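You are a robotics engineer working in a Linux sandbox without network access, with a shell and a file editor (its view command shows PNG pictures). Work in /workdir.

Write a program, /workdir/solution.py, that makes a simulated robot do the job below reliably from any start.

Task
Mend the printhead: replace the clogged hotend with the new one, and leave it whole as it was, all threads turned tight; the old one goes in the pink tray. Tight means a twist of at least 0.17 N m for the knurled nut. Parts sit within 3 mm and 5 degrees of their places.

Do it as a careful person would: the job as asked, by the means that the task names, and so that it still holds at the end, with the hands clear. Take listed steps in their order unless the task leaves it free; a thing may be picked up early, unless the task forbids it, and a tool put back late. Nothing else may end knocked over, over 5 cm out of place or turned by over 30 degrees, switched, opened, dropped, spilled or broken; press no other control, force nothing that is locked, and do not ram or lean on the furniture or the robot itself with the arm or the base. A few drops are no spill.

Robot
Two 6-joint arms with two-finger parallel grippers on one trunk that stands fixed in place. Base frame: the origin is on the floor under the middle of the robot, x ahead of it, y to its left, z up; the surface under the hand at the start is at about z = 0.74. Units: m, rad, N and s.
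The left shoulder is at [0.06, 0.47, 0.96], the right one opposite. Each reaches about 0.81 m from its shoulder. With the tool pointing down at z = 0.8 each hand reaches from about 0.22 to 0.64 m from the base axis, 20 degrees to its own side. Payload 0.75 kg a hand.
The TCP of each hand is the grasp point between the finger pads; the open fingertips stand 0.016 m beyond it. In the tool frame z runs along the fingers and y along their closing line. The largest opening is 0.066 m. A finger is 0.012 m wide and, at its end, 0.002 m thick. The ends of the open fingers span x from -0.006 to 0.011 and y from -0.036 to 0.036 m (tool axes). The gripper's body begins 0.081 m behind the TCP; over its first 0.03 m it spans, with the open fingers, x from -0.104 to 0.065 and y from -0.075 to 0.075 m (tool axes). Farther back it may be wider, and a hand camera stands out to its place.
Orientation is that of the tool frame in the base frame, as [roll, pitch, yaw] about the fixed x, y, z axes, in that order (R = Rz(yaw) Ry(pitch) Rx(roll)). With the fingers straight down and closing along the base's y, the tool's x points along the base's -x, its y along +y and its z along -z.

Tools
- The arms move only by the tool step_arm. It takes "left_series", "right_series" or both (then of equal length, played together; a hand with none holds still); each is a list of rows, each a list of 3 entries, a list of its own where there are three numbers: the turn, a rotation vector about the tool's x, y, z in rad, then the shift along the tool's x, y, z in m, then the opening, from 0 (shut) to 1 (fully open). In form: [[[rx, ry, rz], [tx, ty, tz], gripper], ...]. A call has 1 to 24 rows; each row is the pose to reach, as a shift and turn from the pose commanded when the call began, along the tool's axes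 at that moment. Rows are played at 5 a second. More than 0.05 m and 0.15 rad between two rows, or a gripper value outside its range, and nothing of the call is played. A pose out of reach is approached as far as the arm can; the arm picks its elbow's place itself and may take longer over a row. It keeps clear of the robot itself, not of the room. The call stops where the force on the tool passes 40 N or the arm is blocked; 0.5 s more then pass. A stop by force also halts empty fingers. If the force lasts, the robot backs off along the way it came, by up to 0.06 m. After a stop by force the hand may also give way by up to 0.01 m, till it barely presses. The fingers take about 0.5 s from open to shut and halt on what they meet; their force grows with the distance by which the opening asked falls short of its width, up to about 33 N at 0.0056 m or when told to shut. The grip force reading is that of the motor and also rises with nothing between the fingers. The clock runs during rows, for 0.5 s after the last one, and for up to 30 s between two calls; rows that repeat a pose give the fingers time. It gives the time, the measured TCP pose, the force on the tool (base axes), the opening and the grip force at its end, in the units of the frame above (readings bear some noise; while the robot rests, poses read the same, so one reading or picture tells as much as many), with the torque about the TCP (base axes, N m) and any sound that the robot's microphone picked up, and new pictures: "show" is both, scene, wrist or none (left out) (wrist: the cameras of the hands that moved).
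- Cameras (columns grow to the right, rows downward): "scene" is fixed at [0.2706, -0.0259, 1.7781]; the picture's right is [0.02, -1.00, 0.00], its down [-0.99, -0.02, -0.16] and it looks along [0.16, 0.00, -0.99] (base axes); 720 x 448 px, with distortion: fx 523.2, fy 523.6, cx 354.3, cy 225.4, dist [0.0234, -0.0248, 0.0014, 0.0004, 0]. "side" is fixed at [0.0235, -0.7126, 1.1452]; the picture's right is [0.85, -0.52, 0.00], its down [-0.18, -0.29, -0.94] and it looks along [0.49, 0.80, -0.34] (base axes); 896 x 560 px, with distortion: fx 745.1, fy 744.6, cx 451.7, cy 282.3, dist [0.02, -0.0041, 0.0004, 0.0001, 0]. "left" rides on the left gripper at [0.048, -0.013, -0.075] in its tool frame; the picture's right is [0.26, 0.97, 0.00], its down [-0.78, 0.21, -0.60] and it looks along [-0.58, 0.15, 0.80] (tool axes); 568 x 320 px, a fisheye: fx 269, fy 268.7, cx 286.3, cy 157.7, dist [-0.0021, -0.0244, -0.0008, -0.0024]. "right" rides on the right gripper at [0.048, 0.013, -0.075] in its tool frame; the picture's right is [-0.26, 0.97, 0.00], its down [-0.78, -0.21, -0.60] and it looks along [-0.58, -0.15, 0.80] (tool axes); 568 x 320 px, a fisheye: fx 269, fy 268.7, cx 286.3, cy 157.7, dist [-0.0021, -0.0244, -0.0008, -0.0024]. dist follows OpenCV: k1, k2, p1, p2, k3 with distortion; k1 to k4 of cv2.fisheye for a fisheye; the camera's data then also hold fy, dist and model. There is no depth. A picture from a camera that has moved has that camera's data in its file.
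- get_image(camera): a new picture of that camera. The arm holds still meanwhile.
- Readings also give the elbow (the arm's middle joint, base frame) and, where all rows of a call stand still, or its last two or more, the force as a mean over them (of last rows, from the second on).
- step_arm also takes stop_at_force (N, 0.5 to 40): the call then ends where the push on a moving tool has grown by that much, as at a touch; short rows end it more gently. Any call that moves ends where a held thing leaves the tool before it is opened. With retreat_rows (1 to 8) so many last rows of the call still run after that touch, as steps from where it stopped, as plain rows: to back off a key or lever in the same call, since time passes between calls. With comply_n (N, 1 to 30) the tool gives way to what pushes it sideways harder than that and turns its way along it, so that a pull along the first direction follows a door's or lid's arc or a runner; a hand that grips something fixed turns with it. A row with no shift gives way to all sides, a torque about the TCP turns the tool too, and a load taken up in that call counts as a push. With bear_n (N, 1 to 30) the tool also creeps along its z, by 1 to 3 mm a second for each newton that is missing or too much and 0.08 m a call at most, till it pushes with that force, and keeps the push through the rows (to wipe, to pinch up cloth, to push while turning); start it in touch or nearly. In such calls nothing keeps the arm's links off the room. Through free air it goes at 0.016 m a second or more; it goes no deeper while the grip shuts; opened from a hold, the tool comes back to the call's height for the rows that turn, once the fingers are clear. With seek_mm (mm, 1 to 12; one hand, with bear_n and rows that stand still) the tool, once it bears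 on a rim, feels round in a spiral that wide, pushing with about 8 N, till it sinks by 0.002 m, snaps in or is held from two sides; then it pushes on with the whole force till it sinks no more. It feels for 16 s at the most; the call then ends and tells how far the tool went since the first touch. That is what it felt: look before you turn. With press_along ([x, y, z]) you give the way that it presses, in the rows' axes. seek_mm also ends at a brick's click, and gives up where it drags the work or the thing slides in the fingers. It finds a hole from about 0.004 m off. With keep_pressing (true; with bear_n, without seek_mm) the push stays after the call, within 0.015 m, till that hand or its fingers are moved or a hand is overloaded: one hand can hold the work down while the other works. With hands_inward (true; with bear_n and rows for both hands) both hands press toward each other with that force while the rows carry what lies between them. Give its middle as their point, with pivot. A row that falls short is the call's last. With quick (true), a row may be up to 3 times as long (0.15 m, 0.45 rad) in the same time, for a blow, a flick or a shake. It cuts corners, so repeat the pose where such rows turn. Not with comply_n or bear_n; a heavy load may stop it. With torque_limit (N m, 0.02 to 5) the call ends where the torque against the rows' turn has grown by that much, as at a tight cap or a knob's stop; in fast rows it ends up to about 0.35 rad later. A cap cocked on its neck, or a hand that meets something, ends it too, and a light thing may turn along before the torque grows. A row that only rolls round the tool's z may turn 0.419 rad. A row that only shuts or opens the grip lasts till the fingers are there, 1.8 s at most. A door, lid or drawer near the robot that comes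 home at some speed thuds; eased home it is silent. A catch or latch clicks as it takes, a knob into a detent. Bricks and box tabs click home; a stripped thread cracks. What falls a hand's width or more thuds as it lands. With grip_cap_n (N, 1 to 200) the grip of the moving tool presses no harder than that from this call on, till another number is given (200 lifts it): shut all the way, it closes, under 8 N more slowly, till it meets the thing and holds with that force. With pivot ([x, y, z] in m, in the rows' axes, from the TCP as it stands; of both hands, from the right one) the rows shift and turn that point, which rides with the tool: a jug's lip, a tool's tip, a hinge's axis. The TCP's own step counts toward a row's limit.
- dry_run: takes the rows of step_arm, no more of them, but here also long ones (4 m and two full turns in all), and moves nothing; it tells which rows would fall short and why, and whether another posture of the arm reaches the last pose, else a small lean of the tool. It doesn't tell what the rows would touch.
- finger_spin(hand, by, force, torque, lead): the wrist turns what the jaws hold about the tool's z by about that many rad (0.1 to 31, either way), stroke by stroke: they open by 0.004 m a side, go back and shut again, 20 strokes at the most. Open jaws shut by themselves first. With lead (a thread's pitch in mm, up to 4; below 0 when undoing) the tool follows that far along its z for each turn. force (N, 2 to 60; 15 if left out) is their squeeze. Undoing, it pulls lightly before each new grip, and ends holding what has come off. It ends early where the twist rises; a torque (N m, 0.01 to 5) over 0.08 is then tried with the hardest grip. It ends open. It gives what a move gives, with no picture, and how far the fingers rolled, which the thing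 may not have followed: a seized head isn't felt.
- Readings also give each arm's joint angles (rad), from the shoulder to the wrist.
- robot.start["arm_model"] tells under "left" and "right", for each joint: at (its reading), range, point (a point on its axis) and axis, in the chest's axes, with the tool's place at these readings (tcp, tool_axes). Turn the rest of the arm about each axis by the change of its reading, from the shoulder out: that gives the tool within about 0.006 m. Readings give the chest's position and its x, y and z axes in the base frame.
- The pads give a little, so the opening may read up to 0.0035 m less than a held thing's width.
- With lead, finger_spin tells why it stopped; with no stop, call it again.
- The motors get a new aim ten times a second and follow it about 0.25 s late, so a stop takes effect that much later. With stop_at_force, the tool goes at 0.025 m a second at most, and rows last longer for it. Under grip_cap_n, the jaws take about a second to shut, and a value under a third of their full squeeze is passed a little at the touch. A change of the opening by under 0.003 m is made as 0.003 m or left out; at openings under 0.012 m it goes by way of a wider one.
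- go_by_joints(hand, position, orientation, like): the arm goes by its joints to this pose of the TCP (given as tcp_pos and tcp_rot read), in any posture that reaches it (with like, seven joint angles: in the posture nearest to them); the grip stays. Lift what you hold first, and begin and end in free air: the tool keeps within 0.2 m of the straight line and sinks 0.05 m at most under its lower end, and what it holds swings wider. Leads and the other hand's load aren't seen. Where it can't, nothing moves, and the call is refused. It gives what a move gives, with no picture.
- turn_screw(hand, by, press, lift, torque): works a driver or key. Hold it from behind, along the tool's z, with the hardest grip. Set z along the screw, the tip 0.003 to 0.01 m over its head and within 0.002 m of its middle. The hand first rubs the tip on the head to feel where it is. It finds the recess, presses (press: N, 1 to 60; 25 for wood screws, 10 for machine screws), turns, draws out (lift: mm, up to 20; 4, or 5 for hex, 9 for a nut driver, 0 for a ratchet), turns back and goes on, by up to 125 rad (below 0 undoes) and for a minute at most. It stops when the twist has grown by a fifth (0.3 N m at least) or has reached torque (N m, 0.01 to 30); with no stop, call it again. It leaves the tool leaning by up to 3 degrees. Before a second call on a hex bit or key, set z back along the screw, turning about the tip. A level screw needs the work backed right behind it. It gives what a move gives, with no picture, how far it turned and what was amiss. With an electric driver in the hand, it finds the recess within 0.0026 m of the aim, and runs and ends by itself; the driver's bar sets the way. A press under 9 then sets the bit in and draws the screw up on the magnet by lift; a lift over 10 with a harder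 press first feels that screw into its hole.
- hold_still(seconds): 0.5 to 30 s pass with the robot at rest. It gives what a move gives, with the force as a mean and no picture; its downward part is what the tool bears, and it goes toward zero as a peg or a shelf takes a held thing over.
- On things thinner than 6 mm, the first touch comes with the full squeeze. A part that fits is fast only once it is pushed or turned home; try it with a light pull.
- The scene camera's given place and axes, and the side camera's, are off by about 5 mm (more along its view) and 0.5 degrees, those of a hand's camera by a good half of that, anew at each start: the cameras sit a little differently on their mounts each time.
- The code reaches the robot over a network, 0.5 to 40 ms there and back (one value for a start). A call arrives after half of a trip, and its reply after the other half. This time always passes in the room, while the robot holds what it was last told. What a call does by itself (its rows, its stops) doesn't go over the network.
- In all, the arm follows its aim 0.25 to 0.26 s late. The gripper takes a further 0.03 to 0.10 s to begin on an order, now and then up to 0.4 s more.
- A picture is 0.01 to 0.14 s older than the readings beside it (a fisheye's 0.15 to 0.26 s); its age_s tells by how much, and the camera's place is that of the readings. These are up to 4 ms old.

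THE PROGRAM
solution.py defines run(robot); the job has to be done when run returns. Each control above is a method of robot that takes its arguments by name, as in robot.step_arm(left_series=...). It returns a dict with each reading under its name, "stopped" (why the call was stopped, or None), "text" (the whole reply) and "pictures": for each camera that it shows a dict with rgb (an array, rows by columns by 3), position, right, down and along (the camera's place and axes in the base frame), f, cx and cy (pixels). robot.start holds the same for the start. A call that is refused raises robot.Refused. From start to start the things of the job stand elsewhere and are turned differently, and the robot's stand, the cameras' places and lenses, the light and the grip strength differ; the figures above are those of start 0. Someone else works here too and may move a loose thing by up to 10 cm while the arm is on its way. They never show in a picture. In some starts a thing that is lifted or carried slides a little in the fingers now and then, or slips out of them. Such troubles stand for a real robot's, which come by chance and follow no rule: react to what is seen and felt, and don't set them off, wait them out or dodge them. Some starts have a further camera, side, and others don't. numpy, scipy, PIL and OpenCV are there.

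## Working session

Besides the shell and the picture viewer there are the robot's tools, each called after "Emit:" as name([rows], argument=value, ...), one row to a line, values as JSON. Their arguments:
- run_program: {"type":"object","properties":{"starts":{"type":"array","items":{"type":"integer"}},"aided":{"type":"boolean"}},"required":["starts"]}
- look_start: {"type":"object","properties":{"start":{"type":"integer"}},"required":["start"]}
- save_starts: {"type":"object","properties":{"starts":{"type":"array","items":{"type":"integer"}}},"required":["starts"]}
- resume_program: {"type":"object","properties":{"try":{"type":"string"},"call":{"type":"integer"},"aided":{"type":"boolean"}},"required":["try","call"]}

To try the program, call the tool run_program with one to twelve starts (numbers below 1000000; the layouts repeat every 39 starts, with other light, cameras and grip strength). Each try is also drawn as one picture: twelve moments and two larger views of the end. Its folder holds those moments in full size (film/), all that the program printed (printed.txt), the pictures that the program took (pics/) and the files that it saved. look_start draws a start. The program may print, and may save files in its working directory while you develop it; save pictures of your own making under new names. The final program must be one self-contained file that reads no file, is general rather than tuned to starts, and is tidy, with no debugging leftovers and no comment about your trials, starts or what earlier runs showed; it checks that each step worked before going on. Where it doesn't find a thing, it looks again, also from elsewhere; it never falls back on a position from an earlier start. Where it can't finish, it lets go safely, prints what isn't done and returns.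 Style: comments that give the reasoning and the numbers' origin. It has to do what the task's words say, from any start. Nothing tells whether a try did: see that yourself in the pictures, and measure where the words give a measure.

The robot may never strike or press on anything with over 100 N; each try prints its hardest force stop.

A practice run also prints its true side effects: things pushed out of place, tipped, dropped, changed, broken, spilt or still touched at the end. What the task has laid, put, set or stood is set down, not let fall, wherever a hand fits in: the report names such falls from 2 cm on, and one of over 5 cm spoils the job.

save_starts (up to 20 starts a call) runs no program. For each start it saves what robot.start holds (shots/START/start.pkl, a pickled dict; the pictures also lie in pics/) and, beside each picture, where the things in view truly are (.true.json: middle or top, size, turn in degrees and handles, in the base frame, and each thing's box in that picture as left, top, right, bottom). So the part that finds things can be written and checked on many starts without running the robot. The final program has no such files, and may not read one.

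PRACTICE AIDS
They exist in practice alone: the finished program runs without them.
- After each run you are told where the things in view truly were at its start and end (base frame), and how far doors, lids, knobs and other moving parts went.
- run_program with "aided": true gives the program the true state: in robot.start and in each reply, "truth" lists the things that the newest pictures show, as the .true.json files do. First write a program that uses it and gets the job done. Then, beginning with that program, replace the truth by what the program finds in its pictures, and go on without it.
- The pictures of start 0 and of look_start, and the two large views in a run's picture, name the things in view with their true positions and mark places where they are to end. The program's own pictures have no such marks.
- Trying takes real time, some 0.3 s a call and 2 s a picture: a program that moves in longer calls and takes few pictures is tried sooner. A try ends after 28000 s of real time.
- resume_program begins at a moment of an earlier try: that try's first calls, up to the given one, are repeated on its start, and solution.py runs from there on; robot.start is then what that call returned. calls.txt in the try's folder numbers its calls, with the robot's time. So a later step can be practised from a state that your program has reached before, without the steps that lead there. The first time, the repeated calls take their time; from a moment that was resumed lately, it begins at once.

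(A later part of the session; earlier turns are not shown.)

```bash
cd /workdir; cat dev/job.py
```

```text
# ---------------------------------------------------------------- the job

STROKE = rad(316)               # of the last joint, which ends at 175 degrees either way
RISE = PITCH * STROKE / (2 * np.pi)
TALLEST = 76.                   # the head with its cover on


class Job(World):

    def __init__(self, robot):
        super().__init__(robot)
        self.first_place = self.work_place = self.head.T     # of the head
        self.blocked = []           # places on the board where setting something down has failed
        self.friction = .06         # N m, in the left wrist's twist reading
        self.snapped = False        # whether the cover was heard to snap in

    # ------------------------------------------------------------ moving

    def travel(self, hand, goal, opening=None):
        """Up, across above everything on the way, and down to the goal."""
        start, load = hand.T, hand.load
        carried = np.vstack([[(0, -35, TIP), (0, 35, TIP)]] + ([apply(load.local, load.shape.corners)] if load else []))
        hang = max(-(np.vstack([carried, GRIPPER_BODY.corners]) @ T[2, :3]).min() for T in (start, goal))
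        a, way = start[:2, 3], (goal - start)[:2, 3]
        # A load is carried low, so that it wouldn't fall far. An empty hand keeps above all
        # things, wherever someone may have put them.
        top = BOARD_TOP + (8 if load or norm(way) < 25 else TALLEST - 8)
        wide = 150 if max(start[2, 2], goal[2, 2]) > -.8 else norm(carried[:, :2], axis=1).max() + 15
        for shape, T in self.obstacles(load, self.board):
            X = apply(T, shape.points[::4])
            beside = X[:, :2] - a - np.clip((X[:, :2] - a) @ way / (way @ way + 1e-9), 0, 1)[:, None] * way
            top = np.max(X[norm(beside, axis=1) < wide, 2], initial=top)
        level = top + hang + (14 if load else 22)
        if start[2, 3] < level - 3:
            hand.go(raised(start, level - start[2, 3]))
        if goal[2, 3] < level - 3:
            hand.go(raised(goal, level - goal[2, 3]), opening)
        hand.go(goal, opening)

    def rest(self, hand):
        """Out of the overhead camera's view and of the other hand's way, high above the board's end."""
        T = pose((330, 480 if hand is self.left else -480, 1000)) @ upright(0)
        if norm(hand.miss(T)[:3]) > 40:
            self.travel(hand, T)

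    def back_off(self, hand):
        """Off the work: up, and back along the fingers. A leaning right hand goes on back, from under the left one."""
        if hand.T[2, 3] < BOARD_TOP + 130:
            hand.go(raised(hand.T @ pose((0, 0, -15)), 15), step=8, free=False)
            if hand is self.right and hand.T[2, 2] > -.85:
                with suppress(Trouble):     # the robot's own body may be in the way
                    hand.go(hand.T @ pose((0, 0, -80)))

    # ------------------------------------------------------------ looking

    def look(self, hand, doubts=()):
        """Take the hand's bearings, check what it holds, and look at the things named; gives what was seen."""
        wanted = {hand.load: loose(1.2, .03)} if hand.load and hand.load.holder is hand else {}
        wanted.update(doubts)
        marks = {t: t.local for t in self.placed() if t.holder in (None, self.head) and t not in (self.head, self.board, *wanted)}
        doubts = {**{t: lying(.7, .01) if t.holder else lying(2, .02) for t in marks}, **wanted, self.board: lying(0, 0)}
        if not self.head.lost:
            doubts[self.head] = doubts.pop(self.head, lying(1.5, .015))
        self.pic = self.picture(hand)
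        seen = self.observe(hand, self.pic, doubts, wanted)
        # The other things serve as landmarks, but a glimpse of them is not worth keeping.
        for thing, local in marks.items():
            thing.local = local
        return seen

    def view(self, hand, at, height):
        """A pose within reach, about so high above the board, from which the hand's camera looks down on a place."""
        toward = (hand.shoulder - at)[:2]
        # The camera is on the shoulder's side and looks outward past the fingertips, 22 degrees
        # off the tool's axis; leaning toward the shoulder brings the wrist nearer still.
        ahead = (height + 75) * np.tan(rad(22)) - 48
        for lean in (0, 10, 20, 30, 40):
            T = (flat(at[0], at[1], BOARD_TOP) @ upright(np.arctan2(toward[1], toward[0]) + np.pi)
                 @ pose(rv=(0, -rad(lean), 0)) @ pose((ahead, 0, -height)))
            if hand.stretch(T) < REACH - 10:
                break
        return T

    def survey(self):
        """Find the head and its board from overhead, or else with the left hand's camera."""
        self.rest(self.left)
        self.rest(self.right)
        for eye in (self.overhead, self.left):
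            if eye is self.left:
                self.left.go(self.view(eye, AHEAD, 280))
            self.head.lost = self.board.lost = True
            if self.search(eye, self.picture(eye), self.head, AHEAD, 350):
                # The head stands in the middle of its board.
                self.board.T, self.board.lost = self.head.T, False
                pic = self.picture(eye)
                if self.board in self.observe(eye, pic, {self.head: lying(6, .06), self.board: lying(10, .03)}):
                    break
        else:
            self.head.lost = self.board.lost = True
            raise Trouble('the printhead was not found')
        self.first_place = self.work_place = self.head.T
        for thing in (self.tray, self.new):
            self.search(eye, pic, thing, self.board.T[:3, 3], 380, share=.25)

    def find(self, hand, thing):
        """Look for a lost thing: where it was last, where the overhead camera sees it, then all along the board."""
        def near(at):
            T = self.view(hand, at, 165 if thing in (self.head, self.tray) else 105)
            if hand.strain(T) > 1:
                return False
            self.travel(hand, T, None if hand.load else WIDEST)
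            self.look(hand)
            return self.search(hand, self.pic, thing, at, 150)

        def from_overhead():
            self.rest(self.left)
            self.rest(self.right)
            eye = self.overhead
            eye.blur(loose(1.5, .002))
            pic = self.picture(eye)
            self.observe(eye, pic, {t: lying(0, 0) for t in (self.head, self.board) if not t.lost})
            found = self.search(eye, pic, thing, self.board.T[:3, 3], 400, share=.25)
            thing.lose()
            return found and near(thing.middle()[:3, 3])
        before = thing.T
        thing.lose()
        if not (near(thing.middle()[:3, 3]) or from_overhead()
                or any(near(apply(self.board.T, (x, y, 0))) for x in range(-280, 281, 140) for y in (-70, 70))):
            raise Trouble('the %s was not found' % thing.name)
        if thing.seat is not None:
            self.in_seat(thing)
        elif thing is self.head:
            # Where someone else has put it is its place from now on.
            self.first_place = thing.T @ inv(before) @ self.first_place

    def take_bearings(self, hand):
        """A hand's readings and the overhead camera disagree by up to 3 cm: the head shows by how much."""
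        if not self.head.lost:
            self.travel(hand, self.view(hand, self.head.T[:3, 3], 165), WIDEST)
        if self.head.lost or self.head not in self.look(hand, {self.head: lying(3, .02)}):
            self.find(hand, self.head)

    def see(self, hand, thing):
        """Look at a thing near the fingers; it must be there, or somewhere in the picture."""
        if thing.holder is self.head:
            if self.head not in self.look(hand):
                raise Trouble('the printhead is not where it was')
        elif thing not in self.look(hand, {thing: thing.doubt(4)}):
            thing.lose()
            if not self.search(hand, self.pic, thing, thing.middle()[:3, 3], 130):
                self.find(hand, thing)

    def off_seat(self, thing):
        return twist(inv(self.head.T @ thing.seat) @ thing.T)

    def in_seat(self, thing):
        """Whether a part sits in its place (a nut: anywhere on its stud). If so, it rides with the head."""
        off, height, tilt = self.off_seat(thing), 0., rad(5)
        note('seat', thing.name, off)
        if thing in self.nuts:
            height, tilt = np.clip(off[2], 0, THREAD), rad(9)
            off[2:] = off[2] - height, tilt_of(thing.T), 0, 0
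        if norm(off[:3]) > 2.8 or norm(off[3:]) > tilt:
            return False
        thing.holder, thing.local = self.head, raised(thing.seat, height)
        return True

    def on_head(self, thing):
        return (np.abs(apply(inv(self.head.T), thing.middle()[:3, 3])[:2]) < 95).all()

    # ------------------------------------------------------------ picking up and setting down

    def awkward(self, hand, T, opening, obstacles):
        """0 for a pose that is within easy reach and leaves the gripper room."""
        effort = hand.effort(T)
        return effort + (max(0, 2.5 - self.clearance(T, opening, obstacles)) / 3 if effort < 2 else 0)

    def best_hold(self, hand, thing, holds, gape, goals):
        """The first of the holds that does here and at one of the goals."""
        def cost(rank):
            T = thing.T @ holds[rank]
            here = hand.effort(T) if thing.holder is self.head else self.awkward(hand, T, gape, self.obstacles(thing))
            there = min((hand.effort(goal @ holds[rank]) for goal in goals), default=0)
            # A nut is round: let the camera look toward the head.
            liking = T[:3, 0] @ unit((self.head.T - thing.T)[:3, 3]) + 1 if thing in self.nuts else rank // 2 + .3 * (rank % 2)
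            return here + there + .12 * liking
        return holds[min(range(len(holds)), key=cost)]

    def approach(self, hand, thing, grip, gape):
        """Bring the open fingers round a thing. Tells whether it still lay as it was thought to."""
        above = grip @ pose((0, 0, -48))
        self.travel(hand, thing.T @ above, gape)
        self.see(hand, thing)
        # Where the fingers have little room, look once more just above the thing.
        for back in (17, 0) if thing in (self.old, self.new) else (0,):
            off = hand.miss(thing.T @ above)
            if norm(np.cross(off[:3], hand.T[:3, 2])) > 18 or norm(off[3:]) > .25:
                return False
            hand.go(thing.T @ grip @ pose((0, 0, -back)), step=12)
            self.see(hand, thing)
            miss = hand.miss(thing.T @ grip @ pose((0, 0, -back)))
            # A finger that has landed on the thing would drag it over if it crept sideways.
            if norm(miss[:3]) > 11 or norm(miss[:2]) > 8 or miss[2] < -6:
                self.back_off(hand)
                thing.lost = thing.holder is None
                return False
            hand.settle(thing.T @ grip @ pose((0, 0, -back)), 1.3)
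        return True

    def find_flat(self, hand, thing):
        """Know where a thing lies, and have it right side up."""
        for _ in range(7):
            if thing.lost:
                self.find(hand, thing)
            if tilt_of(thing.T) < rad(40):
                return
            self.lay_flat(hand, thing)
        raise Trouble('the %s does not come to lie flat' % thing.name)

    def reach_for(self, hand, thing, goals=(), holds=None):
        """Bring the open fingers to one of a thing's holds; if it lies badly for that, lay it anew first."""
        for tries in range(6):
            self.find_flat(hand, thing)
            gape = thing.gape + 3 * (not self.on_head(thing))
            grip = self.best_hold(hand, thing, holds or thing.holds, gape, goals)
            # A tight place is given two tries, since the gripper's shape is drawn a little large.
            if thing.holder is None and self.awkward(hand, thing.T @ grip, gape, self.obstacles(thing) * (tries > 1)) > 2:
                self.lay_flat(hand, thing)
            elif self.approach(hand, thing, grip, gape):
                return
        raise Trouble('the %s is not lying still' % thing.name)

    def pick(self, hand, thing, goals=(), holds=None):
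        """Take a thing, and lift it slowly and straight off its guides or the board."""
        self.reach_for(hand, thing, goals, holds)
        height = thing.entry + 10 if self.on_head(thing) else 12
        hand.take(thing, thing.width)
        hand.go(raised(hand.T, height), step=5, free=False)

    @staticmethod
    def righted(thing, grip, opening):
        """How far a gripper can turn a thing up and still clear the board: a cost, and the thing's turn then.

        From a tilt of 12 degrees anything sinks flat, so that more isn't worth leaning the hand for.
        """
        up = thing.T[2, :3]
        axis = grip[:3, 1] if up[2] < -.9 else unit(np.cross(up, (0, 0, 1)))
        ups = Rot.from_rotvec(np.outer(rad(np.arange(-120, 121, 2)), axis)).apply(up)
        gripper = apply(grip, np.vstack([finger_shape(opening).corners, GRIPPER_BODY.corners]))
        room = (gripper @ ups.T).min(0) - (thing.shape.corners @ ups.T).min(0)
        tilt, lean = deg(np.arccos(np.clip([ups[:, 2], -ups @ grip[:3, 2]], -1, 1)))
        cost = np.maximum(tilt, 12) / 30 + (lean / 90) ** 2 + 9 * ((room < 2.5) | (lean > 70))
        return cost.min(), shortest_turn(ups[cost.argmin()], (0, 0, 1))

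    def best_pinch(self, hand, thing):
        """The hold that can be taken here and lets the thing be turned up the most."""
        def cost(pinch):
            return self.righted(thing, pinch.T, pinch.width + 12)[0] + (lean_of(thing.T @ pinch.T) / rad(90)) ** 2 + pinch.less / 10
        best, least = None, np.inf
        for pinch in sorted((p for p in thing.pinches if lean_of(thing.T @ p.T) < rad(53)), key=cost):
            if cost(pinch) > least:
                break
            awkward = max(self.awkward(hand, thing.T @ pinch.T @ pose((0, 0, -back)), pinch.width + 9, self.obstacles())
                          for back in (0, 48))
            if awkward < 2 and cost(pinch) + 2 * awkward < least:
                best, least = pinch, cost(pinch) + 2 * awkward
        if best is None:
            thing.lose()
            raise Trouble('the %s lies where the fingers cannot take it' % thing.name)
        note('pinch', thing.name, least, tilt_of(thing.T) * 57.3, tilt_of(self.righted(thing, best.T, best.width + 12)[1]) * 57.3)
        return best

    def lay_flat(self, hand, thing):
        """Take a thing however it lies, turn it up as far as the hand can, and let it sink onto the board.

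        That is about 80 degrees, so what lies upside down comes to lie on its side first.
        """
        grip, width, _ = self.best_pinch(hand, thing)
        if not self.approach(hand, thing, grip, width + 9):
            return
        hand.take(thing, width)
        hand.go(raised(hand.T, 15), step=5, free=False)
        self.look(hand)
        lie = self.righted(thing, inv(thing.local), width + 12)[1]
        lie[:3, 3] = np.r_[(thing.shape.centre - apply(lie, thing.shape.centre))[:2], -apply(lie, thing.shape.corners)[:, 2].min()]
< truncated lines 288-539 >
... _ in range(3):
            if norm((place - head.T)[:2, 3]) < 8 and abs(yaw_of(inv(place) @ head.T)) < rad(6):
                return
            self.reach_for(hand, bar, [place @ bar.seat])
            hand.take(bar, bar.width, fixed=True)
            grip = inv(head.T) @ hand.T
            # Pushed outward, the soft arm also bears down, and the head would wedge. Aiming 14 mm
            # too high takes most of its weight instead, if a nut holds the bar.
            lift = 14 * any(nut.holder is head for nut in self.nuts)
            hand.go(raised(hand.T, lift), step=4, free=False)
            goal = raised(place @ grip, lift)
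            hand.go(goal, step=4, free=False)
            # The arm trails under the head's friction: ask for as much again as is lacking.
            hand.go(pose(hand.miss(goal)[:3] * (1, 1, 0)) @ goal, step=3, free=False)
            note('carried', hand.miss(place @ grip), hand.force)
            hand.go(pose(-hand.miss(goal)[:3] * (1, 1, 0)) @ place @ grip, step=3, free=False)
            hand.press(0)
            T = hand.T @ inv(grip)
            head.T = flat(*T[:2, 3], BOARD_TOP, yaw_of(T))
            hand.release(bar.gape)
            hand.go(raised(hand.T, 30), step=12)
            if head not in self.look(hand, {head: lying(3, .04)}):
                raise Trouble('the printhead is not where it was drawn')
            note('slid', twist(inv(place) @ head.T))

    def height(self, nut):
        return nut.local[2, 3] - nut.seat[2, 3]

    def set_height(self, nut, height):
        nut.holder, nut.local = self.head, raised(nut.seat, np.clip(height, 0, THREAD))

    def about(self, nut):
        """The hold on a nut that leaves the left hand rolled as it is."""
        T = nut.T @ nut.holds[0]
        return T @ flat(0, 0, 0, yaw_of(inv(T) @ self.left.T))

    def regrip(self, nut, sense, measure):
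        """Wind the open hand to where a stroke of this sense begins, and grip the nut; `measure` its height first."""
        hand = self.left
        # A roll shakes the other joints toward their commands, so these must not lead.
        hand.press(0)
        hand.check(hand.roll(hand.q[5] - sense * STROKE / 2))
        if measure:
            seen = self.look(hand, {nut: np.array([.8, .8, 1.2, 0, 0, 0]), self.head: lying(2, .04)})
            note('nut', nut.local[:3, 3], 'head', twist(inv(self.first_place) @ self.head.T))
            if self.head not in seen or nut not in seen or not self.in_seat(nut):
                nut.lose()
                raise Trouble('the %s is not seen on its stud' % nut.name)
        T = self.about(nut)
        miss = hand.miss(T, (0, 0, TIP))
        note('regrip', miss)
        if norm(miss[:2]) > 7:
            raise Trouble('the fingers have strayed from the %s' % nut.name)
        if norm(miss[:3]) > 2.5 or norm(miss[3:]) > rad(1.5):
            hand.go(T, step=5)
        hand.settle(T, 1.2, tries=3)
        hand.take(nut, nut.width, fixed=True)

    def loosen(self):
        """Break a nut loose. If the twist doesn't fall off, the light head turns along: press it down harder."""
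        hand = self.left
        for force in (4, 10, 16):
            hand.press(force)
            hand.check(hand.roll(-rad(24), rad(3)))
            note('loosen', force, hand.torque, deg(hand.lead()[5]), hand.force)
            if abs(hand.torque) < .22:
                return
            hand.check(hand.roll(rad(22), rad(3)))
        raise Trouble('a nut does not come loose')

    def unscrew(self, nut):
        """Stroke by stroke till the nut is seen to be at the thread's end; then one more, and lift it."""
        hand = self.left
        self.plan_work_place()
        self.slide_head(self.work_place)
        self.reach_for(hand, nut)
        for stroke in range(13):
            measure = stroke == 1 or self.height(nut) > THREAD - 1.2
            self.regrip(nut, -1, measure)
            last = self.height(nut) > THREAD - (.7 if stroke < 8 else 1.5)
            if stroke == 0:
                self.loosen()
            # A slight pull lets the hand rise with the nut.
            hand.press(-.5)
            hand.check(hand.roll(hand.q[5] - STROKE / 2))
            self.set_height(nut, self.height(nut) + RISE)
            if last:
                before = hand.T
                nut.hand_to(hand)
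                hand.go(raised(before, 10), step=3, free=False)
                seen = self.look(hand)
                note('lifted', self.off_seat(nut))
                if self.head in seen and self.off_seat(nut)[2] > THREAD + 2.5:
                    hand.go(raised(before, 18), step=5, free=False)
                    return
                hand.go(before, step=3, free=False)
                self.set_height(nut, THREAD - RISE)
            hand.press(0)
            hand.release(nut.gape)
        raise Trouble('the %s does not come off' % nut.name)

    def tighten(self, force):
        """A slow stroke, pressing the head down with a force. Gives the highest twist reached, if the nut has seated."""
        hand = self.left
        while hand.q[5] > rad(5) - STROKE / 2:
            hand.press(force)
            if hand.roll(min(rad(69), hand.q[5] + STROKE / 2), rad(3), torque_limit=.1):
                self.friction += .2 * (-hand.torque - self.friction)
                note('slow', deg(hand.q[5]), deg(hand.lead()[5]), hand.torque)
                continue
            hand.check(True)
            note('stop', deg(hand.q[5]), hand.torque)
            hand.press(force)
            peak = self.wind_up()
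            if peak > .09:
                return peak
        return 0.

    def wind_up(self):
        """Turn a nut on in small steps, up to a twist of 0.28 N m, well over the 0.17 that are asked.

        The motor's twist is noisy, but the joint's lag is not: the readings give the level and the
        lag the course. The joint's own friction is taken off. Where the pads slip, the twist rises
        and falls with the knurl, about every 23 degrees, so two such periods are tried.
        """
        hand, lags, readings, peak = self.left, [], [], 0.
        while peak < .28 and len(lags) < (24 if peak > .09 else 6) and hand.q[5] > -rad(170):
            hand.check(hand.roll(rad(2)))
            lags.append(-hand.lead()[5] * STIFFNESS[5])
            readings.append(-hand.torque - self.friction)
            peak = max(lags) - np.mean(lags) + np.mean(readings) - .03 / np.sqrt(len(lags))
            note('tight', deg(hand.q[5]), deg(hand.lead()[5]), hand.torque, peak, hand.force)
        return peak

    def screw_on(self, nut):
        hand = self.left
        if nut.lost:
            self.find(hand, nut)
        if nut.holder is self.head:
            self.reach_for(hand, nut)
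        else:
            self.plan_work_place()
            self.slide_head(self.work_place)
            self.insert(nut, THREAD)
            hand.press(0)
            hand.release(nut.gape)
            self.set_height(nut, THREAD)
            # If the nut had turned in the fingers, the hand leans now.
            if norm(hand.miss(self.about(nut))[3:]) > rad(3):
                hand.go(self.about(nut), step=5)
        slow = 0
        for stroke in range(12):
            # A fast stroke can't be stopped in time, so it is made only well short of the seat.
            self.regrip(nut, 1, stroke in (0, 2) or self.height(nut) < 2.4)
            if self.height(nut) > 2:
                hand.press(3 if self.height(nut) > THREAD - 1.5 else .5)
                hand.check(hand.roll(STROKE))
            elif self.tighten(3 + 3 * min(slow // 2, 4)) > (.22 if slow < 4 else .19):
                hand.press(0)
                hand.release(nut.gape)
                self.set_height(nut, 0)
                hand.go(raised(hand.T, 20), step=12)
                if nut not in self.look(hand, {nut: loose(1.2, .02), self.head: lying(2, .04)}) or not self.in_seat(nut) or self.height(nut) > 2:
                    raise Trouble('the %s is tight, but not down on the bar' % nut.name)
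                return self.set_height(nut, 0)
            else:
                slow += 1
            self.set_height(nut, self.height(nut) - RISE)
            hand.press(0)
            hand.release(nut.gape)
        raise Trouble('the %s does not come tight' % nut.name)

    # ------------------------------------------------------------ the hotends

    def check_new(self):
        """See closely how the new hotend lies, and lay it flat while the board has room for that."""
        self.take_bearings(self.left)
        self.new.lose()
        self.find_flat(self.left, self.new)

    def tray_places(self):
        toward = unit((self.right.shoulder - self.tray.T[:3, 3]) * (1, 1, 0))
        return [(pose(toward * shift) @ self.tray.T @ flat(0, 0, 4, rad(a)) @ flat(*-self.old.shape.centre[:2]), shift / 10)
                for shift in (0, 14) for a in range(0, 360, 30)]

    def meetings(self, grips):
        """Places on the board for the clogged hotend that both hands reach; `grips` are the left one's, with costs."""
        def beyond(hand, T, grip):
            return max(0, hand.stretch(T @ grip) - REACH + 20) + 8 * lean_of(grip)
        # With its length across the robot's front, each hand can lean toward its own shoulder.
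        for T, lack in self.free_places(self.old, rad([60, 90, 120, 240, 270, 300]) - yaw_of(self.board.T)):
            if lack < 12 and abs(T[1, 3]) < 130:
                far = min(beyond(self.right, T, grip) for grip in self.old.holds[::2])
                yield from ((T, grip, lack + far + beyond(self.left, T, grip) + cost) for grip, cost in grips)

    def plan_meeting(self):
        """The best of those places, and the left hand's grip for it."""
        old, left, right = self.old, self.left, self.right
        grips = [(grip, 60 * left.effort(old.T @ grip)) for grip in old.holds]
        obstacles = self.obstacles(old)

        def cost(option):
            T, grip, cost = option
            return cost + 30 * (self.awkward(left, T @ grip, old.gape + 3, obstacles)
                                + min(self.awkward(right, T @ other, old.gape + 3, obstacles) for other in old.holds))
        options = sorted(self.meetings(grips), key=lambda option: option[2])[:240:6]
        if not options:
            raise Trouble('there is no place that both hands reach')
        note('meeting', cost(min(options, key=cost)), twist(inv(self.board.T) @ min(options, key=cost)[0]))
        return min(options, key=cost)[:2]

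    def old_to_tray(self):
        """The tray is beyond the left hand's reach: it lays the clogged hotend where the right one can take it."""
        left, right, old = self.left, self.right, self.old
        if old.lost:
            self.rest(left if old.T[1, 3] < 0 else right)
            self.find(right if old.T[1, 3] < 0 else left, old)
        far = old.T[1, 3] > 160 or (old.T[1, 3] > 0 and min(right.strain(old.T @ grip) for grip in old.holds) > 1)
        if far or self.on_head(old):
            self.rest(right)
            self.find_flat(left, old)
            place, grip = self.plan_meeting()
            self.pick(left, old, holds=[grip])
            self.look(left)
            self.put(left, place)
        self.rest(left)
        if self.tray.lost:
            self.find(right, self.tray)
        if not self.in_tray():
            self.pick(right, old, [T for T, _ in self.tray_places()[::2]])
            self.travel(right, self.view(right, self.tray.T[:3, 3], 100))
            self.see(right, self.tray)
            places = [(T, cost + abs(yaw_of(inv(old.T) @ T))) for T, cost in self.tray_places()]
            self.put(right, self.best_place(right, places, old.gape + 3))
        if not self.in_tray():
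            raise Trouble('the clogged hotend is not in the tray')
        self.rest(right)

    def in_tray(self):
        return (np.abs(apply(inv(self.tray.T) @ self.old.T, self.old.shape.corners)) < (58, 56, 32)).all()

    # ------------------------------------------------------------ the whole

    def finish(self):
        self.take_bearings(self.left)
        self.rest(self.left)
        self.rest(self.right)

    def steps(self):
        return [('find the printhead', self.survey),
                ('find the new hotend', self.check_new),
                *[('take the %s off' % part.name, partial(self.take_off, part)) for part in (self.cover, self.duct, *self.nuts, self.bar)],
                ('lay the clogged hotend in the tray', self.old_to_tray),
                *[('put the %s in' % part.name, partial(self.put_on, part)) for part in (self.new, self.bar)],
                *[('tighten the %s' % nut.name, partial(self.screw_on, nut)) for nut in self.nuts],
                ('slide the head back to its place', lambda: self.slide_head(self.first_place)),
                ('put the fan duct on', partial(self.put_on, self.duct)),
                ('snap the cover on', self.cover_on),
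                ('take the hands clear', self.finish)]

    def free_hands(self):
        """Leave a part that is on its guides there, set any other down, and get off the work."""
        for hand in (self.left, self.right):
            thing = hand.load
            if thing is not None:
                off = self.off_seat(thing)
                if thing.holder is self.head or (norm(off[:2]) < 4 and off[2] < thing.entry - 2):
                    hand.press(0)
                    hand.release(thing.gape)
                    thing.lost = thing.holder is not self.head
            self.back_off(hand)
        for hand in (self.right, self.left):
            if hand.load is not None:
                self.park(hand)
            if hand is self.right:
                self.rest(hand)

    def attempt(self, step):
        """Do a step; after trouble, free the hands, take new bearings and go on from what is seen."""
        for again in range(8):
            try:
                if again and not self.board.lost:
                    self.free_hands()
                    self.take_bearings(self.left)
                return step()
            except Exception as error:      # also a refused call, or a fit that fails on an odd picture
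                trouble = error
                note('!!', trouble, '' if isinstance(error, Trouble) else traceback.format_exc())
        raise trouble

    def give_up(self):
        for _ in range(3):
            with suppress(Exception):
                self.free_hands()
                return self.rest(self.left)


def run(robot):
    job = Job(robot)
    steps = job.steps()
    for i, (_, step) in enumerate(steps):
        try:
            job.attempt(step)
        except Exception as trouble:
            job.give_up()
            print('Stopped, because %s. Not done: %s.' % (trouble, '; '.join(what for what, _ in steps[i:])))
            return
    print('The printhead is mended.')
```

```bash
cd /workdir; sed -n 286,542p dev/job.py
```

```text
        lie = self.righted(thing, inv(thing.local), width + 12)[1]
        lie[:3, 3] = np.r_[(thing.shape.centre - apply(lie, thing.shape.centre))[:2], -apply(lie, thing.shape.corners)[:, 2].min()]
        # Near the board's middle line and well within reach, the hand is free to lean any way next time.
        places = [(T @ lie, lack + .02 * norm((T - thing.T)[:2, 3]) + .1 * abs((inv(self.board.T) @ T)[1, 3] + 20)
                   + max(0, hand.stretch(T @ thing.holds[0]) - EASY_REACH + 30))
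                  for T, lack in self.free_places(thing, rad(np.arange(0, 360, 45)))]
        T = self.best_place(hand, places, width + 12)
        self.travel(hand, raised(T, 15) @ inv(thing.local))
        self.look(hand)
        hand.go(raised(T, 1) @ inv(thing.local), step=5, free=False)
        hand.release(width + 12)
        thing.lose()
        self.back_off(hand)

    def put(self, hand, T):
        """Set what the hand holds down at the pose T."""
        thing = hand.load
        # If this goes wrong, the next try is made elsewhere.
        self.blocked.append(T)
        self.travel(hand, raised(T, 20) @ inv(thing.local))
        self.look(hand)
        # The arm gives by about 2 mm before its weight is off the thing.
        hand.go(raised(T, -2) @ inv(thing.local), step=4, free=False)
        if (thing.T - T)[2, 3] > 1.5:
            hand.go(raised(T, -5) @ inv(thing.local), step=3, free=False)
        note('down', twist(inv(T) @ thing.T), hand.force, deg(hand.lead()))
        # The height is known to about 5 mm, and the flattest part is 9 mm thick.
        if (thing.T - T)[2, 3] > 7:
            raise Trouble('something lies where the %s was to go' % thing.name)
        self.blocked.pop()
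        hand.release(thing.gape + 3)
        thing.T = T @ flat(*twist(inv(T) @ thing.T)[:2])
        hand.go(raised(hand.T, 26), step=15)
        self.see(hand, thing)

    def free_places(self, thing, turns):
        """Poses on the board for a thing, with how much room (mm) each lacks for it and for the fingers."""
        boxes = [(self.board.T, (x - a, y - b), (x + a, y + b), 14) for x, y, a, b, _ in RIBS]
        boxes.append((self.work_place, self.head.low, self.head.high, 27))
        boxes += [(T, (-30, -30), (30, 30), 45) for T in self.blocked]
        for other in self.placed():
            if other.holder is None and other not in (thing, self.board):
                gap = 45 if other is self.new else 35 if self.cover in (thing, other) else 27
                boxes.append((other.T, other.low, other.high, gap))
        taken, wanted = [], []
        for T, low, high, gap in boxes:
            points = list(product(*(np.linspace(a, b, int((b - a) / 10) + 2) for a, b in zip(low[:2], high[:2])), [0]))
            taken.append(apply(inv(self.board.T) @ T, points)[:, :2])
            wanted.append(np.full(len(points), gap))
        taken, wanted = np.vstack(taken), np.concatenate(wanted)
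        middles = np.mgrid[-350:351:10, -130:91:10].reshape(2, -1).T
        half = (thing.high - thing.low)[:2] / 2
        for turn in turns:
            R = flat(0, 0, 0, turn)[:2, :2]
            gaps = norm(np.maximum(np.abs((taken @ R)[None] - (middles @ R)[:, None]) - half, 0), axis=2)
            lack = np.maximum((wanted - gaps).max(1), 0)
            fits = (np.abs(middles) + np.abs(R) @ half < (362, 142)).all(1) & (gaps.min(1) > 4)
            for xy, short in zip(middles[fits], lack[fits]):
                yield self.board.T @ flat(*xy, 0, turn) @ flat(*-thing.shape.centre[:2]), short

    def best_place(self, hand, places, opening):
        """Of poses with their costs, the one that is best if reach and room for the gripper count too."""
        thing, best, least = hand.load, None, np.inf
        grip, obstacles = inv(thing.local), self.obstacles(thing)
        places = [(T, cost + max(0, hand.stretch(T @ grip) - REACH + 10)) for T, cost in places]
        for T, cost in sorted(places, key=lambda place: place[1])[:500]:
            if cost > least:
                break
            cost += 30 * self.awkward(hand, T @ grip, opening, obstacles)
            if cost < least:
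                best, least = T, cost
        if best is None:
            raise Trouble('there is no room for the %s' % thing.name)
        note('place', thing.name, least, twist(inv(self.board.T) @ best))
        return best

    def park(self, hand):
        """Set what the hand holds aside on the board: near the head, and turned no more than need be."""
        thing = hand.load
        self.look(hand)
        turn = yaw_of(inv(self.board.T) @ thing.T)
        # The board's right half is kept free for handing the clogged hotend over.
        places = [(T, lack + .03 * norm((T - self.head.T)[:2, 3]) + 2 * abs(yaw_of(inv(thing.T) @ T))
                   + (hand is self.left) * max(0, (inv(self.head.T) @ T)[0, 3] + 60))
                  for T, lack in self.free_places(thing, turn + rad([0, 90, -90]))]
        self.put(hand, self.best_place(hand, places, thing.gape + 3))

    # ------------------------------------------------------------ taking off and putting on

    def take_off(self, thing):
        hand = self.left
        if thing.lost:
            self.find(hand, thing)
        if thing.holder is self.head and thing is self.cover:
            self.pull_cover()
        elif thing.holder is self.head and thing in self.nuts:
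            self.unscrew(thing)
        elif self.on_head(thing) or tilt_of(thing.T) > rad(10):
            self.pick(hand, thing)
        if hand.load is not None:
            self.plan_work_place()
            self.park(hand)

    def insert(self, thing, home=0.):
        """Fetch a part and bring it down over its guides, till it is `home` above its seat."""
        hand = self.left

        def aim(height):
            return self.head.T @ raised(thing.seat, height) @ inv(thing.local)

        def look():
            if not {self.head, thing} <= set(self.look(hand)):
                raise Trouble('the %s or its seat is not seen well enough' % thing.name)

        def entered():
            note('insert', self.off_seat(thing))
            return self.off_seat(thing)[2] < max(thing.entry - 3, home + .5)
        self.pick(hand, thing, [self.head.T @ thing.seat])
        self.travel(hand, aim(thing.entry + 20))
        look()
        for _ in range(6):
            if self.awkward(hand, aim(home), thing.gape, self.obstacles(*self.parts, self.new)) > 1.9:
                raise Trouble('the %s has turned too far in the fingers' % thing.name)
            hand.go(aim(thing.entry + 4), step=8)
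            look()
            hand.settle(aim(thing.entry + 3), .6, thing.local[:3, 3], height=1.5, tries=6)
            hand.go(aim(max(thing.entry - 6, home - 2)), step=2.5, free=False)
            if not entered():
                # The guides leave about 1 mm of play, and a stretched arm may stray by 3 on the way down.
                hand.feel(hand.miss(aim(home), thing.local[:3, 3])[:2], 3.5)
                if not entered():
                    continue
            if thing.entry - home > 6:
                hand.go(aim(home - 2), step=4, free=False)
            look()
            off = self.off_seat(thing)
            note('inserted', off)
            if off[2] < home + 2.3 and norm(off[:2]) < 3.2 and tilt_of(thing.T) < rad(6):
                return
        raise Trouble('the %s does not go into its place' % thing.name)

    def let_go_in_place(self, thing):
        """Let go of a part, and see from above that it sits in its place."""
        hand = self.left
        hand.press(0)
        hand.release(thing.gape)
        hand.go(raised(hand.T, 24), step=12)
        seen = self.look(hand, {thing: loose(1.5, .04)})
        if self.head not in seen or thing not in seen or not self.in_seat(thing):
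            thing.lose()
            if not (self.head in seen and self.search(hand, self.pic, thing, self.head.T[:3, 3], 100) and self.in_seat(thing)):
                raise Trouble('the %s does not sit in its place' % thing.name)

    def put_on(self, thing):
        if thing.lost:
            self.find(self.left, thing)
        if thing.holder is not self.head:
            self.insert(thing)
            self.let_go_in_place(thing)

    # ------------------------------------------------------------ the cover

    def hold_head_down(self, pull):
        """Press on a free corner of the head's block with the shut right hand, clear of the left one at `pull`."""
        hand = self.right
        others = self.obstacles(self.head) + [(shape, raised(pull, z)) for z in (0, 30)
                                              for shape in (finger_shape(self.cover.gape), GRIPPER_BODY)]

        def stance(bearing, lean, roll, up=0., back=0.):
            return (self.head.T @ flat(49, -38, 28 + up, rad(bearing)) @ pose(rv=(0, rad(lean), 0))
                    @ upright(np.pi - rad(roll)) @ pose((-3.3, 0, -TIP - back)))

        def cost(angles):
            T = stance(*angles)
            return hand.strain(T) + max(0, 12 - self.clearance(T, 0., others)) / 8 + angles[1] / 100
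        angles = min(product((-30, -45, -60, -75), (38, 45, 52, 60), (-90, -45, 0)), key=cost)
        note('stance', angles, cost(angles))
        # Shut fingers hide half of the picture, so the looks are taken with open ones, from a little way off.
        self.travel(hand, stance(*angles, 40, 60), WIDEST)
        self.see(hand, self.duct)
        hand.go(stance(*angles, 22, 25), 40, step=15)
        self.see(hand, self.duct)
        hand.set_fingers(0)
        hand.go(stance(*angles, 6), step=10)
        hand.settle(stance(*angles, 5), 2.)
        hand.go(stance(*angles, -3), step=3, free=False)
        for force in (10, 20):
            hand.press(force)

    def pull_cover(self):
        """The cover's snaps hold up to 25 N and the head weighs about 11 N, so the other hand holds that down."""
        hand, cover = self.left, self.cover
        self.travel(hand, self.view(hand, apply(self.head.T, (-200, 0, 0)), 190))
        self.take_bearings(self.right)
        # The left hand leans away from the right one.
        grip = hold((12, 0, 33.5), 180, 25)
        self.hold_head_down(cover.T @ grip)
        self.reach_for(hand, cover, holds=[grip])
        hand.take(cover, cover.width)
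        before, hand.sounds = hand.T, []
        for force in range(4, 33, 3):
            if force == 16 and self.right.force[2] < 30:
                self.right.press(25)
            hand.press(-force)
            note('pull', force, hand.force, hand.T[2, 3] - before[2, 3], self.right.force)
            if hand.sounds or hand.T[2, 3] > before[2, 3] + 14:
                break
        # Its tabs still drag in their slots, so that the arm trails by up to 10 mm.
        for height in (20, 30):
            hand.go(raised(before, height), step=4, free=False)
            seen = self.look(hand, {cover: loose(2, .07)})
            note('lift', hand.force, hand.T[2, 3] - before[2, 3], self.off_seat(cover))
            if {self.head, cover} <= set(seen) and self.off_seat(cover)[2] > 8:
                break
        else:
            hand.go(before, step=5, free=False)
            raise Trouble('the cover does not come off')
        hand.go(raised(before, 32), step=8)
        self.back_off(self.right)
        self.rest(self.right)

    def cover_on(self):
        """Unpressed, the cover rests about 3 mm above its seat: push harder till it is heard to snap."""
        hand, cover = self.left, self.cover
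        if cover.lost:
            self.find(hand, cover)
        hand.sounds = []
        if cover.holder is self.head:
            self.reach_for(hand, cover)
            hand.take(cover, cover.width)
        else:
            self.insert(cover, 2.)
        for force in range(3, 31, 3):
            pushed = hand.push((0, 0, -force), (3.3, 0, TIP))
            self.snapped |= any('snap' in sound for sound in hand.sounds)
            note('press', force, hand.force, self.off_seat(cover))
            if not pushed or hand.force[2] > (20 if self.snapped else 35):
                break
        self.let_go_in_place(cover)
        if not self.snapped:
            raise Trouble('the cover has not snapped in')

    # ------------------------------------------------------------ the nuts

    def plan_work_place(self):
        """Where the head has to stand for the left hand to be upright over both nuts."""
        over = max(self.left.stretch(self.head.T @ nut.seat @ nut.holds[0]) for nut in self.nuts) - REACH
        toward = unit((self.left.shoulder - self.head.T[:3, 3]) * (1, 1, 0))
        self.work_place = pose(toward * (over + 5 if over > 8 else 0)) @ self.head.T

    def slide_head(self, place):
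        """Draw the head along the board by its bar, which sits on the studs."""
        hand, bar, head = self.left, self.bar, self.head
        for _ in range(3):
            if norm((place - head.T)[:2, 3]) < 8 and abs(yaw_of(inv(place) @ head.T)) < rad(6):
                return
            self.reach_for(hand, bar, [place @ bar.seat])
```

Emit:
run_program(starts=[500,501,502,503,504,505], aided=true)

```text
start 500: the program ran to its end; ended at 2184 s after 915 calls; force stops 0; side effects: none; picture: runs/039_start500/film.png
truly, at the start (base frame, m): printhead middle [0.423, 0.063, 0.781], turned -91.0 degrees; new hotend middle [0.309, 0.221, 0.759], turned -45.0 degrees; fan duct middle [0.375, 0.064, 0.801], turned -91.0 degrees; head cover middle [0.418, 0.064, 0.802], turned -91.0 degrees; clogged hotend middle [0.4, 0.064, 0.785], turned -91.0 degrees; pink tray top [0.332, -0.205, 0.753], turned -91.0 degrees; scrap tray middle [0.332, -0.205, 0.759], turned -91.0 degrees; print head kit board middle [0.418, 0.064, 0.748], turned -91.0 degrees
truly, at the end (base frame, m): printhead middle [0.423, 0.063, 0.781], turned -91.0 degrees; new hotend middle [0.309, 0.22, 0.759], turned -45.0 degrees; clamp bar middle [0.418, 0.063, 0.798], turned -91.0 degrees; fan duct middle [0.375, 0.064, 0.801], turned -91.0 degrees; knurled nut middle [0.419, 0.097, 0.81], turned -91.0 degrees; knurled nut middle [0.417, 0.029, 0.81], turned -91.0 degrees; head cover middle [0.421, 0.31, 0.77], turned 40.0 degrees; clogged hotend middle [0.4, 0.064, 0.785], turned -91.0 degrees; pink tray top [0.332, -0.205, 0.753], turned -91.0 degrees; scrap tray middle [0.332, -0.205, 0.759], turned -91.0 degrees
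== 2 call 9 t 32 cpu 40: take the cover off | ile "solution.py", line 851, in check
    raise Trouble('the %s arm was stopped: %s' % (self.side, self.reply['stopped'] or 'out of reach'))
<run_path>.Trouble: the left arm was stopped: out of reach
 | troubles 8

start 501: the program ran to its end; ended at 1841 s after 782 calls; force stops 1, the hardest at 48 N; side effects: head cover is still touched; picture: runs/039_start501/film.png
truly, at the start (base frame, m): printhead middle [0.416, 0.1, 0.781], turned -93.0 degrees; new hotend middle [0.475, 0.253, 0.757], turned 127.0 degrees; fan duct middle [0.368, 0.103, 0.801], turned -93.0 degrees; head cover middle [0.411, 0.101, 0.802], turned -93.0 degrees; clogged hotend middle [0.393, 0.102, 0.785], turned -93.0 degrees; pink tray top [0.316, -0.164, 0.753], turned -93.0 degrees; scrap tray middle [0.316, -0.164, 0.759], turned -93.0 degrees; print head kit board middle [0.411, 0.101, 0.748], turned -93.0 degrees; print head leaflet middle [0.722, 0.134, 0.873], turned -92.0 degrees
truly, at the end (base frame, m): printhead middle [0.416, 0.1, 0.781], turned -93.0 degrees; new hotend middle [0.475, 0.253, 0.757], turned 127.0 degrees; clamp bar middle [0.411, 0.101, 0.798], turned -93.0 degrees; fan duct middle [0.368, 0.103, 0.801], turned -93.0 degrees; knurled nut middle [0.413, 0.135, 0.81], turned -93.0 degrees; knurled nut middle [0.409, 0.067, 0.81], turned -93.0 degrees; head cover middle [0.386, 0.246, 0.825], turned -127.0 degrees; clogged hotend middle [0.393, 0.102, 0.785], turned -93.0 degrees; pink tray top [0.316, -0.164, 0.753], turned -93.0 degrees; print head kit board middle [0.411, 0.101, 0.748], turned -93.0 degrees; scrap tray middle [0.316, -0.164, 0.759], turned -93.0 degrees;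 print head leaflet middle [0.722, 0.134, 0.873], turned -92.0 degrees
== 2 call 9 t 30 cpu 39: take the cover off |    [782] left hand out of reach, approached as far as the arm can: row 4 (row 4: the arm would meet the robot's body; short by 0.016 m and 0.0 rad) | stops so far: 1, the hardest at 48 N | troubles 8

start 502: the program ran to its end; ended at 2895 s after 1083 calls; force stops 0; side effects: none; picture: runs/039_start502/film.png
truly, at the start (base frame, m): printhead middle [0.42, 0.105, 0.781], turned -93.0 degrees; new hotend middle [0.316, 0.21, 0.757], turned -7.0 degrees; fan duct middle [0.372, 0.108, 0.801], turned -93.0 degrees; head cover middle [0.415, 0.106, 0.802], turned -93.0 degrees; clogged hotend middle [0.397, 0.107, 0.785], turned -93.0 degrees; pink tray top [0.32, -0.16, 0.753], turned -93.0 degrees; scrap tray middle [0.32, -0.16, 0.759], turned -93.0 degrees; print head kit board middle [0.415, 0.106, 0.748], turned -93.0 degrees; print head leaflet middle [0.719, 0.149, 0.873], turned -94.0 degrees
truly, at the end (base frame, m): printhead middle [0.42, 0.105, 0.781], turned -93.0 degrees; new hotend middle [0.316, 0.21, 0.757], turned -7.0 degrees; clamp bar middle [0.415, 0.106, 0.798], turned -93.0 degrees; fan duct middle [0.372, 0.108, 0.801], turned -93.0 degrees; knurled nut middle [0.417, 0.14, 0.81], turned -93.0 degrees; knurled nut middle [0.413, 0.072, 0.81], turned -93.0 degrees; head cover middle [0.4, 0.377, 0.773], turned 41.0 degrees; clogged hotend middle [0.397, 0.107, 0.785], turned -93.0 degrees; pink tray top [0.32, -0.16, 0.753], turned -93.0 degrees; scrap tray middle [0.32, -0.16, 0.759], turned -93.0 degrees
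== 2 call 9 t 32 cpu 40: take the cover off |    ~~~~~~~~~~~~~~^^^^^^^^^^^^^
  File "solution.py", line 1482, in find_flat
    raise Trouble('the %s does not come to lie flat' % thing.name)
<run_path>.Trouble: the cover does not come to lie flat
 | troubles 8

start 503: the program ran to its end; ended at 1709 s after 748 calls; force stops 0; side effects: none; picture: runs/039_start503/film.png
truly, at the start (base frame, m): printhead middle [0.407, 0.19, 0.781], turned -91.0 degrees; new hotend middle [0.416, 0.375, 0.762], turned 55.0 degrees; clamp bar middle [0.402, 0.19, 0.798], turned -91.0 degrees; fan duct middle [0.359, 0.191, 0.801], turned -91.0 degrees; head cover middle [0.402, 0.19, 0.802], turned -91.0 degrees; clogged hotend middle [0.384, 0.191, 0.785], turned -91.0 degrees; pink tray top [0.316, -0.078, 0.753], turned -91.0 degrees; scrap tray middle [0.316, -0.078, 0.759], turned -91.0 degrees; print head kit board middle [0.402, 0.19, 0.748], turned -91.0 degrees; print head leaflet middle [0.706, 0.112, 0.873], turned -88.0 degrees
truly, at the end (base frame, m): printhead middle [0.407, 0.19, 0.781], turned -91.0 degrees; new hotend middle [0.416, 0.375, 0.762], turned 66.0 degrees; clamp bar middle [0.402, 0.19, 0.798], turned -91.0 degrees; fan duct middle [0.083, 0.168, 0.054], turned -101.0 degrees; knurled nut middle [0.403, 0.224, 0.81], turned -91.0 degrees; knurled nut middle [0.402, 0.156, 0.81], turned -91.0 degrees; head cover middle [0.466, 0.439, 0.773], turned -40.0 degrees; clogged hotend middle [0.384, 0.191, 0.785], turned -91.0 degrees; pink tray top [0.316, -0.078, 0.753], turned -91.0 degrees; print head kit board middle [0.402, 0.19, 0.748], turned -91.0 degrees
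== 3 call 563 t 1036 cpu 323: take the fan duct off | ^^
  File "solution.py", line 1533, in best_pinch
    raise Trouble('the %s lies where the fingers cannot take it' % thing.name)
<run_path>.Trouble: the fan duct lies where the fingers cannot take it
 | troubles 13

start 504: the program ran to its end; ended at 1716 s after 346 calls; force stops 0; side effects: none; picture: runs/039_start504/film.png
truly, at the start (base frame, m): printhead middle [0.464, 0.065, 0.781], turned -91.0 degrees; new hotend middle [0.445, 0.27, 0.757], turned 20.0 degrees; clamp bar middle [0.459, 0.065, 0.798], turned -91.0 degrees; fan duct middle [0.416, 0.066, 0.801], turned -91.0 degrees; head cover middle [0.459, 0.065, 0.802], turned -91.0 degrees; clogged hotend middle [0.441, 0.065, 0.785], turned -91.0 degrees; pink tray top [0.375, -0.204, 0.753], turned -91.0 degrees; scrap tray middle [0.375, -0.204, 0.759], turned -91.0 degrees; print head kit board middle [0.459, 0.065, 0.748], turned -91.0 degrees
truly, at the end (base frame, m): printhead middle [0.464, 0.065, 0.781], turned -91.0 degrees; new hotend middle [0.445, 0.27, 0.757], turned 20.0 degrees; clamp bar middle [0.459, 0.065, 0.798], turned -91.0 degrees; fan duct middle [0.416, 0.065, 0.801], turned -91.0 degrees; knurled nut middle [0.46, 0.099, 0.81], turned -91.0 degrees; knurled nut middle [0.459, 0.031, 0.81], turned -91.0 degrees; head cover middle [0.659, 0.255, 0.764], turned -94.0 degrees; clogged hotend middle [0.441, 0.065, 0.785], turned -91.0 degrees; pink tray top [0.375, -0.204, 0.753], turned -91.0 degrees; scrap tray middle [0.375, -0.204, 0.759], turned -91.0 degrees
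== 2 call 9 t 30 cpu 37: take the cover off | ind
    try:_find(s,hand,thing)
        ~~~~~^^^^^^^^^^^^^^
  File "solution.py", line 1393, in find
    raise Trouble('the %s was not found' % thing.name)
<run_path>.Trouble: the cover was not found
 | troubles 8

start 505: the program ran to its end; ended at 2094 s after 954 calls; force stops 0; side effects: none; picture: runs/039_start505/film.png
truly, at the start (base frame, m): printhead middle [0.482, 0.216, 0.781], turned -88.0 degrees; new hotend middle [0.472, 0.403, 0.759], turned 141.0 degrees; clamp bar middle [0.477, 0.215, 0.798], turned -88.0 degrees; fan duct middle [0.434, 0.214, 0.801], turned -88.0 degrees; head cover middle [0.477, 0.215, 0.802], turned -88.0 degrees; clogged hotend middle [0.459, 0.215, 0.785], turned -88.0 degrees; pink tray top [0.405, -0.057, 0.753], turned -88.0 degrees; print head kit board middle [0.477, 0.215, 0.748], turned -88.0 degrees; scrap tray middle [0.405, -0.057, 0.759], turned -88.0 degrees
truly, at the end (base frame, m): printhead middle [0.482, 0.215, 0.781], turned -88.0 degrees; new hotend middle [0.472, 0.402, 0.758], turned 141.0 degrees; clamp bar middle [0.477, 0.215, 0.798], turned -88.0 degrees; fan duct middle [0.434, 0.214, 0.801], turned -88.0 degrees; knurled nut middle [0.476, 0.249, 0.81], turned -88.0 degrees; knurled nut middle [0.478, 0.181, 0.81], turned -88.0 degrees; head cover middle [0.45, 0.47, 0.77], turned 0.0 degrees; clogged hotend middle [0.459, 0.214, 0.785], turned -88.0 degrees; pink tray top [0.405, -0.057, 0.753], turned -88.0 degrees; print head kit board middle [0.477, 0.215, 0.748], turned -88.0 degrees
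== 2 call 9 t 30 cpu 40: take the cover off |    ~~~~~~~~~~~~~~^^^^^^^^^^^^^
  File "solution.py", line 1482, in find_flat
    raise Trouble('the %s does not come to lie flat' % thing.name)
<run_path>.Trouble: the cover does not come to lie flat
 | troubles 8
```

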